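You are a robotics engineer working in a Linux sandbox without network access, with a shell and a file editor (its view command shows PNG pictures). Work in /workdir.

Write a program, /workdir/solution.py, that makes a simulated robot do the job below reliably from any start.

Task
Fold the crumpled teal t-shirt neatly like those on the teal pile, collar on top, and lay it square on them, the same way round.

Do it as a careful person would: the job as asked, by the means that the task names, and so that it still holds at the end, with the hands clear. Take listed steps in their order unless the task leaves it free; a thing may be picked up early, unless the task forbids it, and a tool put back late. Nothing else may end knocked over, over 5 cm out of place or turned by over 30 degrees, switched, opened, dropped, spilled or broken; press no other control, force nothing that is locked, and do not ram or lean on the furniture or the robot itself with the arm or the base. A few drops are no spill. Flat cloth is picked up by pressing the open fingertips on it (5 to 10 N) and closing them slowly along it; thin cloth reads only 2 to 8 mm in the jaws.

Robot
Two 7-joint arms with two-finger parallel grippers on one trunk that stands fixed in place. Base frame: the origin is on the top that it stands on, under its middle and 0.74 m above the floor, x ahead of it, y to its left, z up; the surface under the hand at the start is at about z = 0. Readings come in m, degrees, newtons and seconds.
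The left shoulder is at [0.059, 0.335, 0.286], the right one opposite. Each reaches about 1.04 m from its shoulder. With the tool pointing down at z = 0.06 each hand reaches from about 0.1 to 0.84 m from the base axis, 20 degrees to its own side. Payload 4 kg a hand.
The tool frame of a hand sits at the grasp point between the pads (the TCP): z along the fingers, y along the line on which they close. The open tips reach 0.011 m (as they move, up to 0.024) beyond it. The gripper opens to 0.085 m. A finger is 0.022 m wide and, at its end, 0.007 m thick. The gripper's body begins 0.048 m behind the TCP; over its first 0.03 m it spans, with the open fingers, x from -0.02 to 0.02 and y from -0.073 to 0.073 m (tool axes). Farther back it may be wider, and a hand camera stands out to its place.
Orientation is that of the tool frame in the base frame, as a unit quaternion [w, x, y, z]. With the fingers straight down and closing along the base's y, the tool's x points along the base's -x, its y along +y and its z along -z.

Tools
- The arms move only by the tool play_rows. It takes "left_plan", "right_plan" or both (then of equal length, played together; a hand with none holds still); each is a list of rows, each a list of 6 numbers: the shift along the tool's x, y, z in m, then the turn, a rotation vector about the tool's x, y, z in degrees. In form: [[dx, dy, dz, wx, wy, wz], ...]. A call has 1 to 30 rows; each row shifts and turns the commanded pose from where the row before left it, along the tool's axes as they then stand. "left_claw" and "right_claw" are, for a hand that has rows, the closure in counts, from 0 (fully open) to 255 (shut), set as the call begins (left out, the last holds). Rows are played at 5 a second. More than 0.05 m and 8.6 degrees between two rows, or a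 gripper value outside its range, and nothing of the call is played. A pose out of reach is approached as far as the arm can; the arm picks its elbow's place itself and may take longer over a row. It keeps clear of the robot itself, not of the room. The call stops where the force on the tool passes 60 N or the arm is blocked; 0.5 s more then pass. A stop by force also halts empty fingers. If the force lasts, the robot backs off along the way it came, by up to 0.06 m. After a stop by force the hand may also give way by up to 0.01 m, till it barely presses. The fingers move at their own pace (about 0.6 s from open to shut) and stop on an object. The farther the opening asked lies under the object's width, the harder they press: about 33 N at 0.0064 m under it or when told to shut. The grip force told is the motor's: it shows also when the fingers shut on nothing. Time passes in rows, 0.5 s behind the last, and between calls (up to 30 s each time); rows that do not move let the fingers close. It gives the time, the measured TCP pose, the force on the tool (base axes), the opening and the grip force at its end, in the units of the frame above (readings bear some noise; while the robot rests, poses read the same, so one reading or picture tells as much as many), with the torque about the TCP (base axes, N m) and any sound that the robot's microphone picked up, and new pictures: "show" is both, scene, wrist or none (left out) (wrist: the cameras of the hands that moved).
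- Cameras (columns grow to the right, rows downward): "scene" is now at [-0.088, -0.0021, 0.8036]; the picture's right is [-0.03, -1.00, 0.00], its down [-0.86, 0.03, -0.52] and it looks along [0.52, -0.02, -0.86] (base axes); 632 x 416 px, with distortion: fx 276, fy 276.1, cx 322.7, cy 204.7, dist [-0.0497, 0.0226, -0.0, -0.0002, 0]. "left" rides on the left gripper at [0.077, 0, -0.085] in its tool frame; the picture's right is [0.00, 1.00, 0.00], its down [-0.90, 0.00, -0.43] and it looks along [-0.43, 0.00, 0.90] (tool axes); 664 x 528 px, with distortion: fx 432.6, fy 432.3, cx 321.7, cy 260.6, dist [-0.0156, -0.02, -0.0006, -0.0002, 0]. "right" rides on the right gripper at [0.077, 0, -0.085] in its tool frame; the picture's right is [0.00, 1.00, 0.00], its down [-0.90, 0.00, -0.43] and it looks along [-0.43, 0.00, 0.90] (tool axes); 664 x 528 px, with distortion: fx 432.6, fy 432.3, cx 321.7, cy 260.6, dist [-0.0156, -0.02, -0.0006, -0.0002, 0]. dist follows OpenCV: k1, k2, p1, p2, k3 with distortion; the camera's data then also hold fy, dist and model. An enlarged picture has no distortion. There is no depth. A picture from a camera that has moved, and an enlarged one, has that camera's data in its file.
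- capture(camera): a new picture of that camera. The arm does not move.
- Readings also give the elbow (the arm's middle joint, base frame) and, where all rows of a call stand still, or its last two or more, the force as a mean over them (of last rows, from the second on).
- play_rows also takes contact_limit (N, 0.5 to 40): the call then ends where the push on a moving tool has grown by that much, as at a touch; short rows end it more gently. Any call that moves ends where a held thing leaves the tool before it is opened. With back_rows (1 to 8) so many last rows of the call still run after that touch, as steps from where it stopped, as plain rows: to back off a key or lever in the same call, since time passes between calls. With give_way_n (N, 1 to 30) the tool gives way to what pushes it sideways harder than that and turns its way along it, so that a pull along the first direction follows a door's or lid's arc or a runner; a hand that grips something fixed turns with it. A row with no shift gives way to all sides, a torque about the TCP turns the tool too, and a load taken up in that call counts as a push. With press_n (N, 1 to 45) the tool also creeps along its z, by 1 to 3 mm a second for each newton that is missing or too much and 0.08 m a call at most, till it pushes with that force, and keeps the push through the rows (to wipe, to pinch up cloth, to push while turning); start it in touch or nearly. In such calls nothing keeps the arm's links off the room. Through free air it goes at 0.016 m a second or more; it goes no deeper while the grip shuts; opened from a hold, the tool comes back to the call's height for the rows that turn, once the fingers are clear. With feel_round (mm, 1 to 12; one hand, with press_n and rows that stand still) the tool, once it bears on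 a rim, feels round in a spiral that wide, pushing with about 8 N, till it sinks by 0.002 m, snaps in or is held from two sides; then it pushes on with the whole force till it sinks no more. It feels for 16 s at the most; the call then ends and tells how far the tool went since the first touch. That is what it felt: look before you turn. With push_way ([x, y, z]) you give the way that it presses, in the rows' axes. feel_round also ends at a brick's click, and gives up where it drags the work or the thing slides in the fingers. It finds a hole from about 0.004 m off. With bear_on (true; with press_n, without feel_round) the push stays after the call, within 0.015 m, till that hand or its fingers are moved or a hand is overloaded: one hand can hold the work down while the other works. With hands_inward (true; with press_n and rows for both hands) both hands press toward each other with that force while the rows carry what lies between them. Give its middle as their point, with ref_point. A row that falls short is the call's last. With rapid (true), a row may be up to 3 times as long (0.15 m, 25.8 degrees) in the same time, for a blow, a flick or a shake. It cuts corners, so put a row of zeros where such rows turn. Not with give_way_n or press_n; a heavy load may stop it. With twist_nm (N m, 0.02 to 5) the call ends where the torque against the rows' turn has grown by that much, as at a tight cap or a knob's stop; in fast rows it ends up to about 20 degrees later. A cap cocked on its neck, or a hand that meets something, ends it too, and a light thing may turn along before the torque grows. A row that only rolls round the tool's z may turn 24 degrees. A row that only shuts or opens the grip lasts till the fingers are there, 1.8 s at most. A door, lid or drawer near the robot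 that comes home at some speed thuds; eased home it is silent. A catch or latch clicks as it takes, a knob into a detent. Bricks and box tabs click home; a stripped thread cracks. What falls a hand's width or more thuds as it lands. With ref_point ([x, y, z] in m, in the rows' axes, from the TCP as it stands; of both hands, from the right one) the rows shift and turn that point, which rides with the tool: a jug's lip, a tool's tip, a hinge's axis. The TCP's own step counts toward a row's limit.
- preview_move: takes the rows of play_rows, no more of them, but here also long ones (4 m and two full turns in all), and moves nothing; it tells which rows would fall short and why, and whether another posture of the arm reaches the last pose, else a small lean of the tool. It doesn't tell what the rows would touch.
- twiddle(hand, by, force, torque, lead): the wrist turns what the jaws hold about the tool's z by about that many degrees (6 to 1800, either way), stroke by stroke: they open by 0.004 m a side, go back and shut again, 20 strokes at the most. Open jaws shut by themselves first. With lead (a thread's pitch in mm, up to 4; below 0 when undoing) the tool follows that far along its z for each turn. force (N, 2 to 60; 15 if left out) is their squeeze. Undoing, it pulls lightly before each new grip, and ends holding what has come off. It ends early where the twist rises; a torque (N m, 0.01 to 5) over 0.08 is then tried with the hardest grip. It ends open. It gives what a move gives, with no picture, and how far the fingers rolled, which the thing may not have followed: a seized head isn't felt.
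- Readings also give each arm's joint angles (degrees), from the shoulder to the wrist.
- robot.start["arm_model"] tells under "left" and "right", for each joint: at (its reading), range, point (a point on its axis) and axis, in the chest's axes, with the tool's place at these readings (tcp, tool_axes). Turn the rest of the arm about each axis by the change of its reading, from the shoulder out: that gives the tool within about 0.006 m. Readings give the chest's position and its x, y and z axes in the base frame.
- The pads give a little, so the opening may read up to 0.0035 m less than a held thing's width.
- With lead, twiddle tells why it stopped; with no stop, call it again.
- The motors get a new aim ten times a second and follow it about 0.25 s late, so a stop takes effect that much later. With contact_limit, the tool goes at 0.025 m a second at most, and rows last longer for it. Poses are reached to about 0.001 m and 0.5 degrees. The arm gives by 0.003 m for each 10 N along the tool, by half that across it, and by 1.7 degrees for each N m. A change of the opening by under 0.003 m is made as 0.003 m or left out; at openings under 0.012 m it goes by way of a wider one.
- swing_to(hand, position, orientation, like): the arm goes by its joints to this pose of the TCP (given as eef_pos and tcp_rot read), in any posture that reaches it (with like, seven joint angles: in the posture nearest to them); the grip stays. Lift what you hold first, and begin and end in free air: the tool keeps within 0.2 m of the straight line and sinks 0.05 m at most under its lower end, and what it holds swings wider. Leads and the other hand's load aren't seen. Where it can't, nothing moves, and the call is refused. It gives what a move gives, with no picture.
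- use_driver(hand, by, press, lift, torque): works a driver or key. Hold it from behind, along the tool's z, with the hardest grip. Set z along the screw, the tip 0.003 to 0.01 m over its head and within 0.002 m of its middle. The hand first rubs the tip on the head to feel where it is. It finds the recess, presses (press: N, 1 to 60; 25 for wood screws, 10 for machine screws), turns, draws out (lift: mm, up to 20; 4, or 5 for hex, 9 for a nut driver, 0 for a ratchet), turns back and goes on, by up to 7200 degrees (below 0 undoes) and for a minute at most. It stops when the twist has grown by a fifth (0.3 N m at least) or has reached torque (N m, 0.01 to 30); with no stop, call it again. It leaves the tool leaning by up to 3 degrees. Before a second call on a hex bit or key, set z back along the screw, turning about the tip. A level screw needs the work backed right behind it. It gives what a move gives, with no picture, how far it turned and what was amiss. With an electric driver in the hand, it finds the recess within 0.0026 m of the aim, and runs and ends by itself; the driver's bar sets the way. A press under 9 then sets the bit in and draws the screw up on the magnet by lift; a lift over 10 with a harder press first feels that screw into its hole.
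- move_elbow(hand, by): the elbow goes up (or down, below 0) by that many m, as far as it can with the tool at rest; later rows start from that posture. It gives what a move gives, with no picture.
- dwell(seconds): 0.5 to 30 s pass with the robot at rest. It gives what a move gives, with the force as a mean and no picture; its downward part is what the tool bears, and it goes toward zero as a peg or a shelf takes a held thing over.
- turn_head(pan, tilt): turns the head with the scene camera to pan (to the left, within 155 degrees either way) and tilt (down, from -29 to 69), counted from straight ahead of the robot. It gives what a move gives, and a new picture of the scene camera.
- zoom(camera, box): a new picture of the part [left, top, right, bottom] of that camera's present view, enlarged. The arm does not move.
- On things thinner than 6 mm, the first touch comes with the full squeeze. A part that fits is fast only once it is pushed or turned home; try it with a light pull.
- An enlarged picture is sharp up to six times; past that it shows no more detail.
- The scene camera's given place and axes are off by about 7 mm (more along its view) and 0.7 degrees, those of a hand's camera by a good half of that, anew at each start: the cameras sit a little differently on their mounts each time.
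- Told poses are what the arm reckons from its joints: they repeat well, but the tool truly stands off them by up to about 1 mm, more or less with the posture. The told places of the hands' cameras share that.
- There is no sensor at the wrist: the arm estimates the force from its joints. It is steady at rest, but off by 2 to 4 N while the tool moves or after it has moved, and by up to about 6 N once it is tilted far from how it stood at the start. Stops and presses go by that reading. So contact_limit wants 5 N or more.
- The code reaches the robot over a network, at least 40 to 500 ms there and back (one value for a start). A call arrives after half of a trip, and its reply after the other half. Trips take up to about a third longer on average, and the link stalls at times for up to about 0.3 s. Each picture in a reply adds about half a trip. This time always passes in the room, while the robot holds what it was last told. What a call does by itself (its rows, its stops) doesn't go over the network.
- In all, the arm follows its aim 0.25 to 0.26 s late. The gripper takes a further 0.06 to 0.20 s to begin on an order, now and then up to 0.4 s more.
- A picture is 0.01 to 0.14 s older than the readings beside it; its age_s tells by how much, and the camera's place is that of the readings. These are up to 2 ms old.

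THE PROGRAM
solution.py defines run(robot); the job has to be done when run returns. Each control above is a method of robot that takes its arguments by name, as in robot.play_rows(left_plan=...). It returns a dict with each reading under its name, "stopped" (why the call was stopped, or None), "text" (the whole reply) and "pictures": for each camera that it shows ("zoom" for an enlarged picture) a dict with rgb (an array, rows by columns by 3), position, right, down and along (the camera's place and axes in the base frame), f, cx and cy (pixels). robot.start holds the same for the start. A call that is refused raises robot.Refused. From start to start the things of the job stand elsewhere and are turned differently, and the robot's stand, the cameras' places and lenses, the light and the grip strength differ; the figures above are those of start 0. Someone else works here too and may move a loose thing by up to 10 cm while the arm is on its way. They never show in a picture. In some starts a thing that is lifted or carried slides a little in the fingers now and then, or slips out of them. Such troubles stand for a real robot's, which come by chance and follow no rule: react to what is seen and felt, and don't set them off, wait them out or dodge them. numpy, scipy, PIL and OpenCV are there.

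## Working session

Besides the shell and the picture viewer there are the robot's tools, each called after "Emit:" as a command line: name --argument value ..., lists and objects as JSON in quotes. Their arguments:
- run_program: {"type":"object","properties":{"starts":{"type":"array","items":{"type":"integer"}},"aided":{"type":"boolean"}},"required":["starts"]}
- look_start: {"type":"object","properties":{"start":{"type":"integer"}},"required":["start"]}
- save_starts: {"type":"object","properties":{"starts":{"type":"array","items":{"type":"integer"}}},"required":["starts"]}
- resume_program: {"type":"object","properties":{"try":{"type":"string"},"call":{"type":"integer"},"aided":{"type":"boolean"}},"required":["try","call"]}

Start 0 reads:
t: 0.0
left_eef_pos: [0.3956, 0.2349, 0.3258]
left_tcp_rot: [0.001, 0.0, 1.0, 0.001]
left_wrist_force: [0.0, 0.0, 0.0]
left_wrist_torque: [0.0, 0.0, 0.0]
left_opening: 0.0852
left_grasp_force: 0.1
left_joint angles: [-14.8, 7.9, -34.9, 96.1, 4.7, 77.4, 159.1]
left_elbow: [0.111, 0.35, 0.7028]
right_eef_pos: [0.4529, -0.0781, 0.3292]
right_tcp_rot: [0.0, 0.0, 1.0, 0.0]
right_wrist_force: [0.0, 0.0, 0.0]
right_wrist_torque: [0.0, 0.0, 0.0]
right_opening: 0.0852
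right_grasp_force: 0.1
right_joint angles: [19.8, 23.0, -19.8, 74.9, 7.6, 83.4, 141.0]
right_elbow: [0.2142, -0.2799, 0.6741]
chest position: [-0.0, 0.0001, 0.2858]
chest axes: [[1.0, 0.0, 0.0], [0.0, 1.0, 0.0], [0.0, 0.0, 1.0]]
head pan, tilt: [-1.7, 59.0]
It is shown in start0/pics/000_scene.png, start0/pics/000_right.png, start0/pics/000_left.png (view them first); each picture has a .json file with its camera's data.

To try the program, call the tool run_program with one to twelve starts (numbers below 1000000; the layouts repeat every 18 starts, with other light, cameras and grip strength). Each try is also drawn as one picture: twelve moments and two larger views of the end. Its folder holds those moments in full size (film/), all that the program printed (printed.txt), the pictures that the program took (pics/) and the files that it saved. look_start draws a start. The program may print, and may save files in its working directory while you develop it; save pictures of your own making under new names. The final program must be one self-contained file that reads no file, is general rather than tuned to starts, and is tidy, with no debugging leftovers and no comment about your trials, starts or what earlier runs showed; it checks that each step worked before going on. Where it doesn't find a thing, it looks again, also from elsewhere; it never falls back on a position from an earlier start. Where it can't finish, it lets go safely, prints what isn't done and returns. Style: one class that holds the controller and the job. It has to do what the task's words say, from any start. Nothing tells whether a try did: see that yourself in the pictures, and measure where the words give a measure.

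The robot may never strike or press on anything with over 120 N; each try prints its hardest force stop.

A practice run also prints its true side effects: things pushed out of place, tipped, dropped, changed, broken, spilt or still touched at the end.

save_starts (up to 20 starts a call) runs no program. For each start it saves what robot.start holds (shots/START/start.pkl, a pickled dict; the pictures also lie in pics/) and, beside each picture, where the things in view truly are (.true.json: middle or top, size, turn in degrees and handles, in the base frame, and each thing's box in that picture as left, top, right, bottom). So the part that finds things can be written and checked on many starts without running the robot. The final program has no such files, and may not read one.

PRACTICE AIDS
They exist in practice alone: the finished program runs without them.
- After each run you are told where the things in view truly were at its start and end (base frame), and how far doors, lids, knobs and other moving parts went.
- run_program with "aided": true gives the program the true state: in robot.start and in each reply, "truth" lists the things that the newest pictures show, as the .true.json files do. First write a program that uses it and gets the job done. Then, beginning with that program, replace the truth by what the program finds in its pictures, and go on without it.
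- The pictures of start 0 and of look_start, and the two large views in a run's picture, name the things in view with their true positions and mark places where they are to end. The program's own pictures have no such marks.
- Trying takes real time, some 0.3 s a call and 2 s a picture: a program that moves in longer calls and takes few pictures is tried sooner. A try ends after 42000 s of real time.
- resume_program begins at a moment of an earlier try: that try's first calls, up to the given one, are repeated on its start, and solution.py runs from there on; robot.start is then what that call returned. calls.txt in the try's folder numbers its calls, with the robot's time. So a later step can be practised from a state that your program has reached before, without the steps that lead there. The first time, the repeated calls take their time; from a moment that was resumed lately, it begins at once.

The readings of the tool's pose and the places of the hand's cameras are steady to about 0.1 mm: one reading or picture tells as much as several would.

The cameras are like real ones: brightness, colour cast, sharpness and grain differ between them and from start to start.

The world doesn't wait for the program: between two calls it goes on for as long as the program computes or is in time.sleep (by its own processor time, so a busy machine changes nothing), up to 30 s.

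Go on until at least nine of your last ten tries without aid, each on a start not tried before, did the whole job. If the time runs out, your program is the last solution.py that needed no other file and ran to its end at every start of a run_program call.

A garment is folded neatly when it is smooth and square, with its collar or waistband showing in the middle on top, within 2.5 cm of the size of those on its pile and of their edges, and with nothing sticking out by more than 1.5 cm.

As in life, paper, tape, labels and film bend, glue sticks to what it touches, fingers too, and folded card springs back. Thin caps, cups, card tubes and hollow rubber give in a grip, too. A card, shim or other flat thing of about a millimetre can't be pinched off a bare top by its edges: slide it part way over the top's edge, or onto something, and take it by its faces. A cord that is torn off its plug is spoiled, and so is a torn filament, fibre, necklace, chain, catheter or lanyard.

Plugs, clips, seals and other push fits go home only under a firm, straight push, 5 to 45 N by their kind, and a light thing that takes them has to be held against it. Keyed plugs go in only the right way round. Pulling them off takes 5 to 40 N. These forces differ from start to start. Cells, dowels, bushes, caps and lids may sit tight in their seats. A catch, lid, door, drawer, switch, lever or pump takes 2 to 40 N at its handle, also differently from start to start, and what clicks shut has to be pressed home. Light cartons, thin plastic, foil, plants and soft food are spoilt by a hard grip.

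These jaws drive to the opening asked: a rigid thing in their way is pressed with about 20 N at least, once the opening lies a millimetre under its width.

```bash
cd /workdir; ls -laR . | head -50; cat start0/pics/*.json; nproc; free -g; python3 -c "import cv2,scipy,numpy,sys; print(cv2.__version__,scipy.__version__,numpy.__version__,sys.version)"; pip list 2>/dev/null | head -50
```

```text
.:
total 16
drwxr-xr-x  4 agent agent 4096 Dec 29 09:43 .
drwxr-xr-x 22 root  root  4096 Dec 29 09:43 ..
drwxr-xr-x  2 agent agent 4096 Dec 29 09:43 pics
drwxr-xr-x  3 agent agent 4096 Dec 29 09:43 start0

./pics:
total 8
drwxr-xr-x 2 agent agent 4096 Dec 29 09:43 .
drwxr-xr-x 4 agent agent 4096 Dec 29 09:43 ..

./start0:
total 12
drwxr-xr-x 3 agent agent 4096 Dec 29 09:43 .
drwxr-xr-x 4 agent agent 4096 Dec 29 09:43 ..
drwxr-xr-x 2 agent agent 4096 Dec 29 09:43 pics

./start0/pics:
total 1136
drwxr-xr-x 2 agent agent   4096 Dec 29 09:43 .
drwxr-xr-x 3 agent agent   4096 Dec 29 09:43 ..
-rw-r--r-- 1 agent agent    274 Jan  1  1970 000_left.json
-rw-r--r-- 1 agent agent 367213 Jan  1  1970 000_left.png
-rw-r--r-- 1 agent agent    272 Jan  1  1970 000_right.json
-rw-r--r-- 1 agent agent 393268 Jan  1  1970 000_right.png
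-rw-r--r-- 1 agent agent    273 Jan  1  1970 000_scene.json
-rw-r--r-- 1 agent agent 375648 Jan  1  1970 000_scene.png
{"position": [0.3189, 0.2354, 0.4105], "right": [-0.0007, 1.0, 0.0009], "down": [0.9018, 0.0002, 0.4323], "along": [0.4323, 0.0012, -0.9018], "f": 432.6, "cx": 321.7, "cy": 260.6, "fy": 432.3, "dist": [-0.0156, -0.02, -0.0006, -0.0002, 0], "model": "radial", "age_s": 0.116}{"position": [0.3765, -0.0784, 0.4134], "right": [-0.0013, 1.0, 0.0], "down": [0.9022, 0.0011, 0.4314], "along": [0.4314, 0.0006, -0.9022], "f": 432.6, "cx": 321.7, "cy": 260.6, "fy": 432.3, "dist": [-0.0156, -0.02, -0.0006, -0.0002, 0], "model": "radial", "age_s": 0.099}{"position": [-0.088, -0.0021, 0.8036], "right": [-0.03, -0.9996, 0.0], "down": [-0.8567, 0.0257, -0.5153], "along": [0.515, -0.0155, -0.857], "f": 276.0, "cx": 322.7, "cy": 204.7, "fy": 276.1, "dist": [-0.0497, 0.0226, -0.0, -0.0002, 0], "model": "radial", "age_s": 0.114}2
               total        used        free      shared  buff/cache   available
Mem:               3           0           3           0           0           3
Swap:              0           0           0
4.12.0 1.16.1 2.3.5 3.13.15 (main, Aug  5 2026, 12:25:43) [GCC 15.3.0]
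```

View /workdir/start0/pics/000_scene.png

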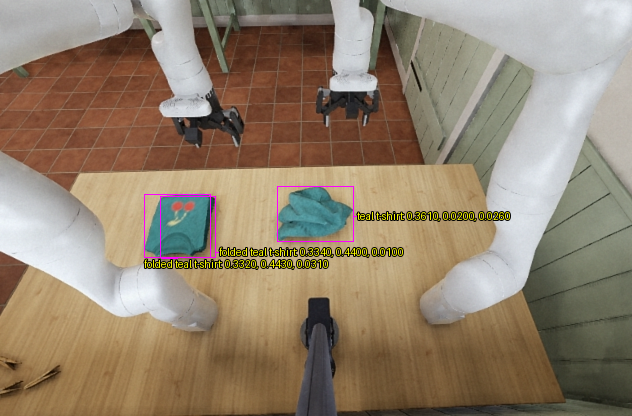

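View /workdir/start0/pics/000_right.png

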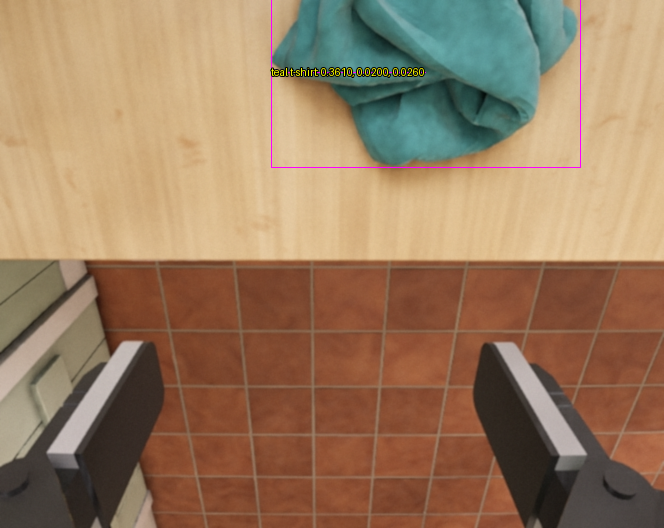

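View /workdir/start0/pics/000_left.png

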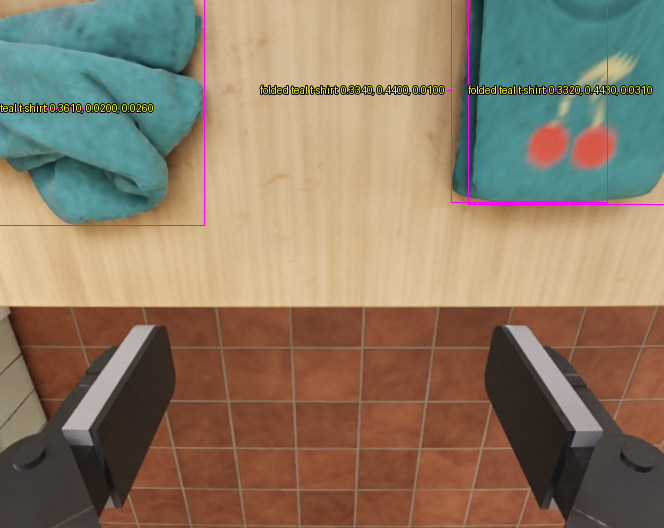

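Emit:
save_starts --starts '[0,1,2,3,4,5,6,7,8,9,10,11,12,13,14,15,16,17]'

```text
shots/0: start.pkl, pics/000_scene.true.json, pics/000_right.true.json, pics/000_left.true.json
shots/1: start.pkl, pics/000_scene.true.json, pics/000_right.true.json, pics/000_left.true.json
shots/2: start.pkl, pics/000_scene.true.json, pics/000_right.true.json, pics/000_left.true.json
shots/3: start.pkl, pics/000_scene.true.json, pics/000_right.true.json, pics/000_left.true.json
shots/4: start.pkl, pics/000_scene.true.json, pics/000_right.true.json, pics/000_left.true.json
shots/5: start.pkl, pics/000_scene.true.json, pics/000_right.true.json, pics/000_left.true.json
shots/6: start.pkl, pics/000_scene.true.json, pics/000_right.true.json, pics/000_left.true.json
shots/7: start.pkl, pics/000_scene.true.json, pics/000_right.true.json, pics/000_left.true.json
shots/8: start.pkl, pics/000_scene.true.json, pics/000_right.true.json, pics/000_left.true.json
shots/9: start.pkl, pics/000_scene.true.json, pics/000_right.true.json, pics/000_left.true.json
shots/10: start.pkl, pics/000_scene.true.json, pics/000_right.true.json, pics/000_left.true.json
shots/11: start.pkl, pics/000_scene.true.json, pics/000_right.true.json, pics/000_left.true.json
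shots/12: start.pkl, pics/000_scene.true.json, pics/000_right.true.json, pics/000_left.true.json
shots/13: start.pkl, pics/000_scene.true.json, pics/000_right.true.json, pics/000_left.true.json
shots/14: start.pkl, pics/000_scene.true.json, pics/000_right.true.json, pics/000_left.true.json
shots/15: start.pkl, pics/000_scene.true.json, pics/000_right.true.json, pics/000_left.true.json
shots/16: start.pkl, pics/000_scene.true.json, pics/000_right.true.json, pics/000_left.true.json
shots/17: start.pkl, pics/000_scene.true.json, pics/000_right.true.json, pics/000_left.true.json
```

```bash
cd /workdir; ls shots/0 shots/0/pics; cat shots/0/pics/000_scene.true.json; echo; python3 -c "
import pickle,json
s=pickle.load(open('shots/0/start.pkl','rb'))
for k,v in s.items():
    if k=='pictures':
        for c,p in v.items(): print(c,{a:(b if a!='rgb' else b.shape) for a,b in p.items()})
    else: print(k,v)
for i in range(18):
    t=json.load(open(f'shots/{i}/pics/000_scene.true.json'))
    print(i)
    for o in (t if isinstance(t,list) else t.get('things',t)): print('   ',o)
"
python3 -c "
from PIL import Image
for k in range(3):
    W=Image.new('RGB',(632*2,416*3))
    for j in range(6):
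        im=Image.open(f'/workdir/shots/{k*6+j}/pics/000_scene.png')
        W.paste(im,((j%2)*632,(j//2)*416))
    W.save(f'/workdir/pics/m{k}.png')
"
```

```text
shots/0:
pics
start.pkl

shots/0/pics:
000_left.json
000_left.png
000_left.true.json
000_right.json
000_right.png
000_right.true.json
000_scene.json
000_scene.png
000_scene.true.json
{"time_s": 0.0, "things": [{"name": "teal t-shirt", "centre": [0.361, 0.02, 0.026], "corners": [[0.433, 0.09, 0.031], [0.275, 0.123, 0.007], [0.313, -0.084, 0.008], [0.467, -0.03, 0.005]], "top_z": 0.073, "own_corners": [[0.344, 0.029, 0.001], [0.37, -0.033, 0.001], [0.387, -0.071, 0.005], [0.305, 0.101, 0.001]], "lies_open": 0.23, "neck": [0.346, -0.094, 0.001], "box": [277, 186, 353, 241]}, {"name": "folded teal t-shirt", "centre": [0.332, 0.443, 0.031], "size": [0.189, 0.229, 0.021], "yaw": 91.0, "tilt": 0, "foot_top_z": [0.021, 0.042], "box": [144, 194, 210, 257]}, {"name": "folded teal t-shirt", "centre": [0.334, 0.44, 0.01], "size": [0.189, 0.229, 0.021], "yaw": 89.0, "tilt": 0, "foot_top_z": [-0.002, 0.022], "box": [160, 196, 215, 257]}]}
stopped None
text t: 0.0
left_eef_pos: [0.3956, 0.2349, 0.3258]
left_tcp_rot: [0.001, 0.0, 1.0, 0.001]
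left_wrist_force: [0.0, 0.0, 0.0]
left_wrist_torque: [0.0, 0.0, 0.0]
left_opening: 0.0852
left_grasp_force: 0.1
left_joint angles: [-14.8, 7.9, -34.9, 96.1, 4.7, 77.4, 159.1]
left_elbow: [0.111, 0.35, 0.7028]
right_eef_pos: [0.4529, -0.0781, 0.3292]
right_tcp_rot: [0.0, 0.0, 1.0, 0.0]
right_wrist_force: [0.0, 0.0, 0.0]
right_wrist_torque: [0.0, 0.0, 0.0]
right_opening: 0.0852
right_grasp_force: 0.1
right_joint angles: [19.8, 23.0, -19.8, 74.9, 7.6, 83.4, 141.0]
right_elbow: [0.2142, -0.2799, 0.6741]
chest position: [-0.0, 0.0001, 0.2858]
chest axes: [[1.0, 0.0, 0.0], [0.0, 1.0, 0.0], [0.0, 0.0, 1.0]]
head pan, tilt: [-1.7, 59.0]
t 0.0
left_eef_pos [0.3956, 0.2349, 0.3258]
left_tcp_rot [0.001, 0.0, 1.0, 0.001]
left_wrist_force [0.0, 0.0, 0.0]
left_wrist_torque [0.0, 0.0, 0.0]
left_opening 0.0852
left_grasp_force 0.1
left_joint angles [-14.8, 7.9, -34.9, 96.1, 4.7, 77.4, 159.1]
left_elbow [0.111, 0.35, 0.7028]
right_eef_pos [0.4529, -0.0781, 0.3292]
right_tcp_rot [0.0, 0.0, 1.0, 0.0]
right_wrist_force [0.0, 0.0, 0.0]
right_wrist_torque [0.0, 0.0, 0.0]
right_opening 0.0852
right_grasp_force 0.1
right_joint angles [19.8, 23.0, -19.8, 74.9, 7.6, 83.4, 141.0]
right_elbow [0.2142, -0.2799, 0.6741]
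chest position [-0.0, 0.0001, 0.2858]
chest axes [[1.0, 0.0, 0.0], [0.0, 1.0, 0.0], [0.0, 0.0, 1.0]]
head pan, tilt [-1.7, 59.0]
scene {'position': array([-0.088 , -0.0021,  0.8036]), 'right': array([-0.03  , -0.9996,  0.    ]), 'down': array([-0.8567,  0.0257, -0.5153]), 'along': array([ 0.515 , -0.0155, -0.857 ]), 'f': 276.0, 'cx': 322.7, 'cy': 204.7, 'fy': 276.1, 'dist': array([-0.0497,  0.0226, -0.    , -0.0002,  0.    ]), 'model': 'radial', 'age_s': 0.114, 'rgb': (416, 632, 3)}
right {'position': array([ 0.3765, -0.0784,  0.4134]), 'right': array([-0.0013,  1.    ,  0.    ]), 'down': array([0.9022, 0.0011, 0.4314]), 'along': array([ 4.314e-01,  6.000e-04, -9.022e-01]), 'f': 432.6, 'cx': 321.7, 'cy': 260.6, 'fy': 432.3, 'dist': array([-0.0156, -0.02  , -0.0006, -0.0002,  0.    ]), 'model': 'radial', 'age_s': 0.099, 'rgb': (528, 664, 3)}
left {'position': array([0.3189, 0.2354, 0.4105]), 'right': array([-7.e-04,  1.e+00,  9.e-04]), 'down': array([9.018e-01, 2.000e-04, 4.323e-01]), 'along': array([ 0.4323,  0.0012, -0.9018]), 'f': 432.6, 'cx': 321.7, 'cy': 260.6, 'fy': 432.3, 'dist': array([-0.0156, -0.02  , -0.0006, -0.0002,  0.    ]), 'model': 'radial', 'age_s': 0.116, 'rgb': (528, 664, 3)}
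arm_model {'left': {'at': [-14.77, 7.9, -34.89, 96.07, 4.7, 77.44, 159.11], 'range': [[-175.0, 175.0], [-126.0, 126.0], [-175.0, 175.0], [2.0, 145.0], [-175.0, 175.0], [-117.0, 117.0], [-175.0, 175.0]], 'point': [[0.06, 0.33, -0.1283], [0.0586, 0.3352, 0.0], [0.085, 0.3487, 0.2084], [0.1108, 0.3501, 0.4173], [0.2987, 0.2717, 0.3726], [0.3953, 0.2347, 0.3496], [0.3954, 0.2347, 0.1822]], 'axis': [[0.0, 0.0, -1.0], [-0.255, 0.9669, 0.0], [0.1329, 0.0351, 0.9905], [0.3387, 0.9376, -0.0786], [0.9122, -0.3477, -0.2169], [0.3565, 0.9343, 0.0014], [0.001, 0.0011, -1.0]], 'slides': [False, False, False, False, False, False, False], 'tcp': [0.3956, 0.2349, 0.0401], 'tool_axes': [[-1.0, -0.0001, -0.001], [-0.0001, 1.0, 0.0011], [0.001, 0.0011, -1.0]]}, 'right': {'at': [19.84, 22.96, -19.79, 74.93, 7.62, 83.37, 140.99], 'range': [[-175.0, 175.0], [-126.0, 126.0], [-175.0, 175.0], [2.0, 145.0], [-175.0, 175.0], [-117.0, 117.0], [-175.0, 175.0]], 'point': [[0.06, -0.33, -0.1283], [0.0618, -0.3351, 0.0], [0.1412, -0.3132, 0.1938], [0.2144, -0.2804, 0.3883], [0.3713, -0.145, 0.3652], [0.4529, -0.0785, 0.353], [0.4529, -0.0783, 0.1856]], 'axis': [[0.0, 0.0, 1.0], [-0.3395, 0.9406, 0.0], [-0.3668, -0.1324, -0.9208], [-0.6126, 0.7793, 0.132], [-0.7714, -0.6259, 0.1149], [-0.63, 0.7766, 0.0002], [-0.0003, -0.0005, 1.0]], 'slides': [False, False, False, False, False, False, False], 'tcp': [0.4529, -0.0782, 0.0435], 'tool_axes': [[-1.0, -0.0008, -0.0003], [-0.0008, 1.0, 0.0005], [0.0003, 0.0005, -1.0]]}}
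0
    {'name': 'teal t-shirt', 'centre': [0.361, 0.02, 0.026], 'corners': [[0.433, 0.09, 0.031], [0.275, 0.123, 0.007], [0.313, -0.084, 0.008], [0.467, -0.03, 0.005]], 'top_z': 0.073, 'own_corners': [[0.344, 0.029, 0.001], [0.37, -0.033, 0.001], [0.387, -0.071, 0.005], [0.305, 0.101, 0.001]], 'lies_open': 0.23, 'neck': [0.346, -0.094, 0.001], 'box': [277, 186, 353, 241]}
    {'name': 'folded teal t-shirt', 'centre': [0.332, 0.443, 0.031], 'size': [0.189, 0.229, 0.021], 'yaw': 91.0, 'tilt': 0, 'foot_top_z': [0.021, 0.042], 'box': [144, 194, 210, 257]}
    {'name': 'folded teal t-shirt', 'centre': [0.334, 0.44, 0.01], 'size': [0.189, 0.229, 0.021], 'yaw': 89.0, 'tilt': 0, 'foot_top_z': [-0.002, 0.022], 'box': [160, 196, 215, 257]}
1
    {'name': 'teal t-shirt', 'centre': [0.345, -0.022, 0.026], 'corners': [[0.413, 0.053, 0.031], [0.253, 0.076, 0.007], [0.304, -0.128, 0.008], [0.454, -0.064, 0.005]], 'top_z': 0.073, 'own_corners': [[0.328, -0.013, 0.001], [0.358, -0.073, 0.001], [0.377, -0.111, 0.005], [0.284, 0.056, 0.001]], 'lies_open': 0.24, 'neck': [0.338, -0.136, 0.001], 'box': [259, 212, 343, 285]}
    {'name': 'folded teal t-shirt', 'centre': [0.332, 0.343, 0.031], 'size': [0.189, 0.229, 0.021], 'yaw': 91.0, 'tilt': 0, 'foot_top_z': [0.021, 0.042], 'box': [124, 233, 197, 318]}
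    {'name': 'folded teal t-shirt', 'centre': [0.334, 0.34, 0.01], 'size': [0.189, 0.229, 0.021], 'yaw': 89.0, 'tilt': 0, 'foot_top_z': [-0.002, 0.022], 'box': [144, 235, 201, 318]}
2
    {'name': 'teal t-shirt', 'centre': [0.241, 0.077, 0.026], 'corners': [[0.277, 0.171, 0.031], [0.119, 0.134, 0.007], [0.243, -0.038, 0.008], [0.358, 0.078, 0.005]], 'top_z': 0.073, 'own_corners': [[0.222, 0.078, 0.001], [0.272, 0.034, 0.001], [0.304, 0.006, 0.005], [0.156, 0.126, 0.001]], 'lies_open': 0.24, 'neck': [0.277, -0.032, 0.001], 'box': [295, 185, 372, 250]}
    {'name': 'folded teal t-shirt', 'centre': [0.232, 0.543, 0.031], 'size': [0.189, 0.229, 0.021], 'yaw': 91.0, 'tilt': 0, 'foot_top_z': [0.021, 0.042], 'box': [168, 150, 227, 191]}
    {'name': 'folded teal t-shirt', 'centre': [0.234, 0.54, 0.01], 'size': [0.189, 0.229, 0.021], 'yaw': 89.0, 'tilt': 0, 'foot_top_z': [-0.002, 0.022], 'box': [213, 161, 232, 196]}
3
    {'name': 'teal t-shirt', 'centre': [0.266, -0.137, 0.026], 'corners': [[0.289, -0.04, 0.031], [0.138, -0.096, 0.007], [0.281, -0.251, 0.008], [0.382, -0.123, 0.005]], 'top_z': 0.073, 'own_corners': [[0.247, -0.139, 0.001], [0.302, -0.177, 0.001], [0.337, -0.2, 0.005], [0.175, -0.099, 0.001]], 'lies_open': 0.24, 'neck': [0.315, -0.242, 0.001], 'box': [289, 176, 350, 246]}
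4
    {'name': 'teal t-shirt', 'centre': [0.225, -0.24, 0.026], 'corners': [[0.149, -0.306, 0.031], [0.305, -0.348, 0.007], [0.279, -0.139, 0.008], [0.122, -0.184, 0.005]], 'top_z': 0.073, 'own_corners': [[0.241, -0.25, 0.001], [0.219, -0.187, 0.001], [0.204, -0.148, 0.005], [0.276, -0.325, 0.001]], 'lies_open': 0.24, 'neck': [0.246, -0.127, 0.001], 'box': [273, 150, 346, 226]}
    {'name': 'folded teal t-shirt', 'centre': [0.168, -0.643, 0.031], 'size': [0.189, 0.229, 0.021], 'yaw': -89.0, 'tilt': 0, 'foot_top_z': [0.021, 0.042], 'box': [388, 101, 469, 168]}
5
    {'name': 'teal t-shirt', 'centre': [0.341, -0.166, 0.026], 'corners': [[0.271, -0.05, 0.007], [0.277, -0.261, 0.008], [0.438, -0.231, 0.005], [0.423, -0.108, 0.031]], 'top_z': 0.073, 'own_corners': [[0.326, -0.154, 0.001], [0.342, -0.219, 0.001], [0.353, -0.26, 0.005], [0.298, -0.077, 0.001]], 'lies_open': 0.24, 'neck': [0.309, -0.276, 0.001], 'box': [223, 145, 294, 216]}
6
    {'name': 'teal t-shirt', 'centre': [0.295, 0.105, 0.026], 'corners': [[0.345, 0.192, 0.031], [0.184, 0.181, 0.007], [0.277, -0.008, 0.008], [0.41, 0.085, 0.005]], 'top_z': 0.073, 'own_corners': [[0.276, 0.109, 0.001], [0.318, 0.057, 0.001], [0.345, 0.024, 0.005], [0.219, 0.168, 0.001]], 'lies_open': 0.24, 'neck': [0.311, -0.009, 0.001], 'box': [298, 201, 391, 264]}
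    {'name': 'folded teal t-shirt', 'centre': [0.282, 0.543, 0.031], 'size': [0.189, 0.229, 0.021], 'yaw': 91.0, 'tilt': 0, 'foot_top_z': [0.021, 0.042], 'box': [182, 160, 237, 223]}
    {'name': 'folded teal t-shirt', 'centre': [0.284, 0.54, 0.01], 'size': [0.189, 0.229, 0.021], 'yaw': 89.0, 'tilt': 0, 'foot_top_z': [-0.002, 0.022], 'box': [211, 173, 241, 226]}
7
    {'name': 'teal t-shirt', 'centre': [0.246, 0.003, 0.026], 'corners': [[0.306, 0.084, 0.031], [0.144, 0.09, 0.007], [0.216, -0.108, 0.008], [0.359, -0.029, 0.005]], 'top_z': 0.073, 'own_corners': [[0.228, 0.009, 0.001], [0.264, -0.047, 0.001], [0.287, -0.083, 0.005], [0.177, 0.074, 0.001]], 'lies_open': 0.24, 'neck': [0.251, -0.112, 0.001], 'box': [292, 180, 366, 241]}
    {'name': 'folded teal t-shirt', 'centre': [0.282, 0.393, 0.031], 'size': [0.189, 0.229, 0.021], 'yaw': 91.0, 'tilt': 0, 'foot_top_z': [0.021, 0.042], 'box': [176, 165, 237, 226]}
    {'name': 'folded teal t-shirt', 'centre': [0.284, 0.39, 0.01], 'size': [0.189, 0.229, 0.021], 'yaw': 89.0, 'tilt': 0, 'foot_top_z': [-0.002, 0.022], 'box': [196, 169, 241, 227]}
8
    {'name': 'teal t-shirt', 'centre': [0.29, -0.053, 0.026], 'corners': [[0.227, 0.066, 0.007], [0.221, -0.145, 0.008], [0.383, -0.124, 0.005], [0.375, -0.001, 0.031]], 'top_z': 0.073, 'own_corners': [[0.275, -0.041, 0.001], [0.288, -0.107, 0.001], [0.296, -0.148, 0.005], [0.252, 0.038, 0.001]], 'lies_open': 0.24, 'neck': [0.251, -0.162, 0.001], 'box': [293, 176, 374, 228]}
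    {'name': 'folded teal t-shirt', 'centre': [0.282, 0.393, 0.031], 'size': [0.189, 0.229, 0.021], 'yaw': 91.0, 'tilt': 0, 'foot_top_z': [0.021, 0.042], 'box': [161, 182, 220, 244]}
    {'name': 'folded teal t-shirt', 'centre': [0.284, 0.39, 0.01], 'size': [0.189, 0.229, 0.021], 'yaw': 89.0, 'tilt': 0, 'foot_top_z': [-0.002, 0.022], 'box': [184, 184, 225, 246]}
9
    {'name': 'teal t-shirt', 'centre': [0.305, -0.02, 0.026], 'corners': [[0.349, 0.071, 0.031], [0.189, 0.047, 0.007], [0.297, -0.134, 0.008], [0.422, -0.03, 0.005]], 'top_z': 0.073, 'own_corners': [[0.287, -0.017, 0.001], [0.333, -0.066, 0.001], [0.362, -0.096, 0.005], [0.225, 0.037, 0.001]], 'lies_open': 0.24, 'neck': [0.332, -0.132, 0.001], 'box': [306, 176, 370, 235]}
    {'name': 'folded teal t-shirt', 'centre': [0.332, 0.343, 0.031], 'size': [0.189, 0.229, 0.021], 'yaw': 91.0, 'tilt': 0, 'foot_top_z': [0.021, 0.042], 'box': [204, 163, 262, 217]}
    {'name': 'folded teal t-shirt', 'centre': [0.334, 0.34, 0.01], 'size': [0.189, 0.229, 0.021], 'yaw': 89.0, 'tilt': 0, 'foot_top_z': [-0.002, 0.022], 'box': [217, 167, 266, 219]}
10
    {'name': 'teal t-shirt', 'centre': [0.236, 0.018, 0.026], 'corners': [[0.297, 0.098, 0.031], [0.135, 0.108, 0.007], [0.203, -0.092, 0.008], [0.347, -0.016, 0.005]], 'top_z': 0.073, 'own_corners': [[0.218, 0.025, 0.001], [0.253, -0.033, 0.001], [0.275, -0.068, 0.005], [0.168, 0.09, 0.001]], 'lies_open': 0.24, 'neck': [0.238, -0.097, 0.001], 'box': [314, 229, 408, 292]}
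    {'name': 'folded teal t-shirt', 'centre': [0.282, 0.393, 0.031], 'size': [0.189, 0.229, 0.021], 'yaw': 91.0, 'tilt': 0, 'foot_top_z': [0.021, 0.042], 'box': [206, 177, 281, 246]}
    {'name': 'folded teal t-shirt', 'centre': [0.284, 0.39, 0.01], 'size': [0.189, 0.229, 0.021], 'yaw': 89.0, 'tilt': 0, 'foot_top_z': [-0.002, 0.022], 'box': [224, 190, 285, 247]}
11
    {'name': 'teal t-shirt', 'centre': [0.383, 0.029, 0.026], 'corners': [[0.432, 0.117, 0.031], [0.271, 0.102, 0.007], [0.368, -0.085, 0.008], [0.499, 0.012, 0.005]], 'top_z': 0.073, 'own_corners': [[0.365, 0.033, 0.001], [0.408, -0.019, 0.001], [0.435, -0.051, 0.005], [0.306, 0.09, 0.001]], 'lies_open': 0.24, 'neck': [0.403, -0.085, 0.001], 'box': [341, 211, 415, 260]}
    {'name': 'folded teal t-shirt', 'centre': [0.332, 0.443, 0.031], 'size': [0.189, 0.229, 0.021], 'yaw': 91.0, 'tilt': 0, 'foot_top_z': [0.021, 0.042], 'box': [227, 181, 293, 238]}
    {'name': 'folded teal t-shirt', 'centre': [0.334, 0.44, 0.01], 'size': [0.189, 0.229, 0.021], 'yaw': 89.0, 'tilt': 0, 'foot_top_z': [-0.002, 0.022], 'box': [236, 195, 296, 240]}
12
    {'name': 'teal t-shirt', 'centre': [0.22, 0.022, 0.026], 'corners': [[0.296, 0.087, 0.031], [0.141, 0.131, 0.007], [0.166, -0.079, 0.008], [0.323, -0.034, 0.005]], 'top_z': 0.073, 'own_corners': [[0.204, 0.032, 0.001], [0.226, -0.031, 0.001], [0.241, -0.07, 0.005], [0.169, 0.107, 0.001]], 'lies_open': 0.23, 'neck': [0.199, -0.091, 0.001], 'box': [329, 230, 432, 304]}
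    {'name': 'folded teal t-shirt', 'centre': [0.282, 0.443, 0.031], 'size': [0.189, 0.229, 0.021], 'yaw': 91.0, 'tilt': 0, 'foot_top_z': [0.021, 0.042], 'box': [222, 153, 296, 223]}
    {'name': 'folded teal t-shirt', 'centre': [0.284, 0.44, 0.01], 'size': [0.189, 0.229, 0.021], 'yaw': 89.0, 'tilt': 0, 'foot_top_z': [-0.002, 0.022], 'box': [252, 172, 299, 226]}
13
    {'name': 'teal t-shirt', 'centre': [0.182, 0.077, 0.026], 'corners': [[0.283, 0.071, 0.023], [0.189, 0.211, 0.007], [0.076, 0.033, 0.008], [0.226, -0.032, 0.005]], 'top_z': 0.073, 'own_corners': [[0.176, 0.095, 0.001], [0.153, 0.032, 0.001], [0.139, -0.008, 0.005], [0.196, 0.174, 0.001]], 'lies_open': 0.24, 'neck': [0.094, 0.003, 0.001], 'box': [280, 169, 376, 255]}
    {'name': 'folded teal t-shirt', 'centre': [0.548, 0.361, 0.031], 'size': [0.189, 0.229, 0.021], 'yaw': 46.0, 'tilt': 0, 'foot_top_z': [0.021, 0.042], 'box': [229, 39, 314, 105]}
    {'name': 'folded teal t-shirt', 'centre': [0.547, 0.358, 0.01], 'size': [0.189, 0.229, 0.021], 'yaw': 44.0, 'tilt': 0, 'foot_top_z': [-0.002, 0.022], 'box': [233, 75, 317, 109]}
14
    {'name': 'teal t-shirt', 'centre': [0.296, -0.034, 0.026], 'corners': [[0.355, 0.047, 0.031], [0.193, 0.052, 0.007], [0.267, -0.145, 0.008], [0.409, -0.064, 0.005]], 'top_z': 0.073, 'own_corners': [[0.278, -0.028, 0.001], [0.315, -0.084, 0.001], [0.338, -0.119, 0.005], [0.227, 0.036, 0.001]], 'lies_open': 0.24, 'neck': [0.302, -0.149, 0.001], 'box': [264, 189, 351, 273]}
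    {'name': 'folded teal t-shirt', 'centre': [0.282, 0.393, 0.031], 'size': [0.189, 0.229, 0.021], 'yaw': 91.0, 'tilt': 0, 'foot_top_z': [0.021, 0.042], 'box': [90, 216, 169, 306]}
    {'name': 'folded teal t-shirt', 'centre': [0.284, 0.39, 0.01], 'size': [0.189, 0.229, 0.021], 'yaw': 89.0, 'tilt': 0, 'foot_top_z': [-0.002, 0.022], 'box': [120, 219, 173, 306]}
15
    {'name': 'teal t-shirt', 'centre': [0.306, -0.278, 0.026], 'corners': [[0.34, -0.183, 0.031], [0.183, -0.224, 0.007], [0.309, -0.393, 0.008], [0.423, -0.276, 0.005]], 'top_z': 0.073, 'own_corners': [[0.287, -0.277, 0.001], [0.338, -0.321, 0.001], [0.37, -0.348, 0.005], [0.22, -0.23, 0.001]], 'lies_open': 0.24, 'neck': [0.344, -0.387, 0.001], 'box': [270, 197, 324, 262]}
    {'name': 'folded teal t-shirt', 'centre': [0.332, 0.143, 0.031], 'size': [0.189, 0.229, 0.021], 'yaw': 91.0, 'tilt': 0, 'foot_top_z': [0.021, 0.042], 'box': [142, 256, 223, 345]}
    {'name': 'folded teal t-shirt', 'centre': [0.334, 0.14, 0.01], 'size': [0.189, 0.229, 0.021], 'yaw': 89.0, 'tilt': 0, 'foot_top_z': [-0.002, 0.022], 'box': [184, 257, 225, 339]}
16
    {'name': 'teal t-shirt', 'centre': [0.305, -0.042, 0.026], 'corners': [[0.357, 0.044, 0.031], [0.195, 0.036, 0.007], [0.285, -0.155, 0.008], [0.42, -0.063, 0.005]], 'top_z': 0.073, 'own_corners': [[0.286, -0.037, 0.001], [0.327, -0.09, 0.001], [0.354, -0.123, 0.005], [0.23, 0.022, 0.001]], 'lies_open': 0.24, 'neck': [0.32, -0.156, 0.001], 'box': [331, 160, 415, 225]}
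    {'name': 'folded teal t-shirt', 'centre': [0.282, 0.393, 0.031], 'size': [0.189, 0.229, 0.021], 'yaw': 91.0, 'tilt': 0, 'foot_top_z': [0.021, 0.042], 'box': [184, 137, 257, 208]}
    {'name': 'folded teal t-shirt', 'centre': [0.284, 0.39, 0.01], 'size': [0.189, 0.229, 0.021], 'yaw': 89.0, 'tilt': 0, 'foot_top_z': [-0.002, 0.022], 'box': [205, 147, 262, 210]}
17
    {'name': 'teal t-shirt', 'centre': [0.154, -0.154, 0.026], 'corners': [[0.081, -0.223, 0.031], [0.239, -0.258, 0.007], [0.203, -0.05, 0.008], [0.049, -0.103, 0.005]], 'top_z': 0.073, 'own_corners': [[0.17, -0.163, 0.001], [0.145, -0.101, 0.001], [0.128, -0.063, 0.005], [0.209, -0.236, 0.001]], 'lies_open': 0.24, 'neck': [0.17, -0.04, 0.001], 'box': [293, 168, 365, 236]}
    {'name': 'clothes peg', 'centre': [0.585, -0.8, 0.005], 'size': [0.072, 0.016, 0.009], 'yaw': -58.0, 'tilt': 0, 'foot_top_z': [0.0, 0.009], 'box': [441, 57, 453, 71]}
    {'name': 'folded teal t-shirt', 'centre': [0.168, -0.543, 0.031], 'size': [0.189, 0.229, 0.021], 'yaw': -89.0, 'tilt': 0, 'foot_top_z': [0.021, 0.042], 'box': [407, 132, 477, 196]}
    {'name': 'folded teal t-shirt', 'centre': [0.166, -0.54, 0.01], 'size': [0.189, 0.229, 0.021], 'yaw': -91.0, 'tilt': 0, 'foot_top_z': [-0.002, 0.022], 'box': [404, 149, 472, 201]}
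    {'name': 'clothes peg', 'centre': [0.605, -0.88, 0.005], 'size': [0.072, 0.016, 0.009], 'yaw': -76.0, 'tilt': 0, 'foot_top_z': [0.0, 0.009]}
    {'name': 'clothes peg', 'centre': [0.545, -0.91, 0.005], 'size': [0.072, 0.016, 0.009], 'yaw': -110.0, 'tilt': 0, 'foot_top_z': [0.0, 0.009]}
```

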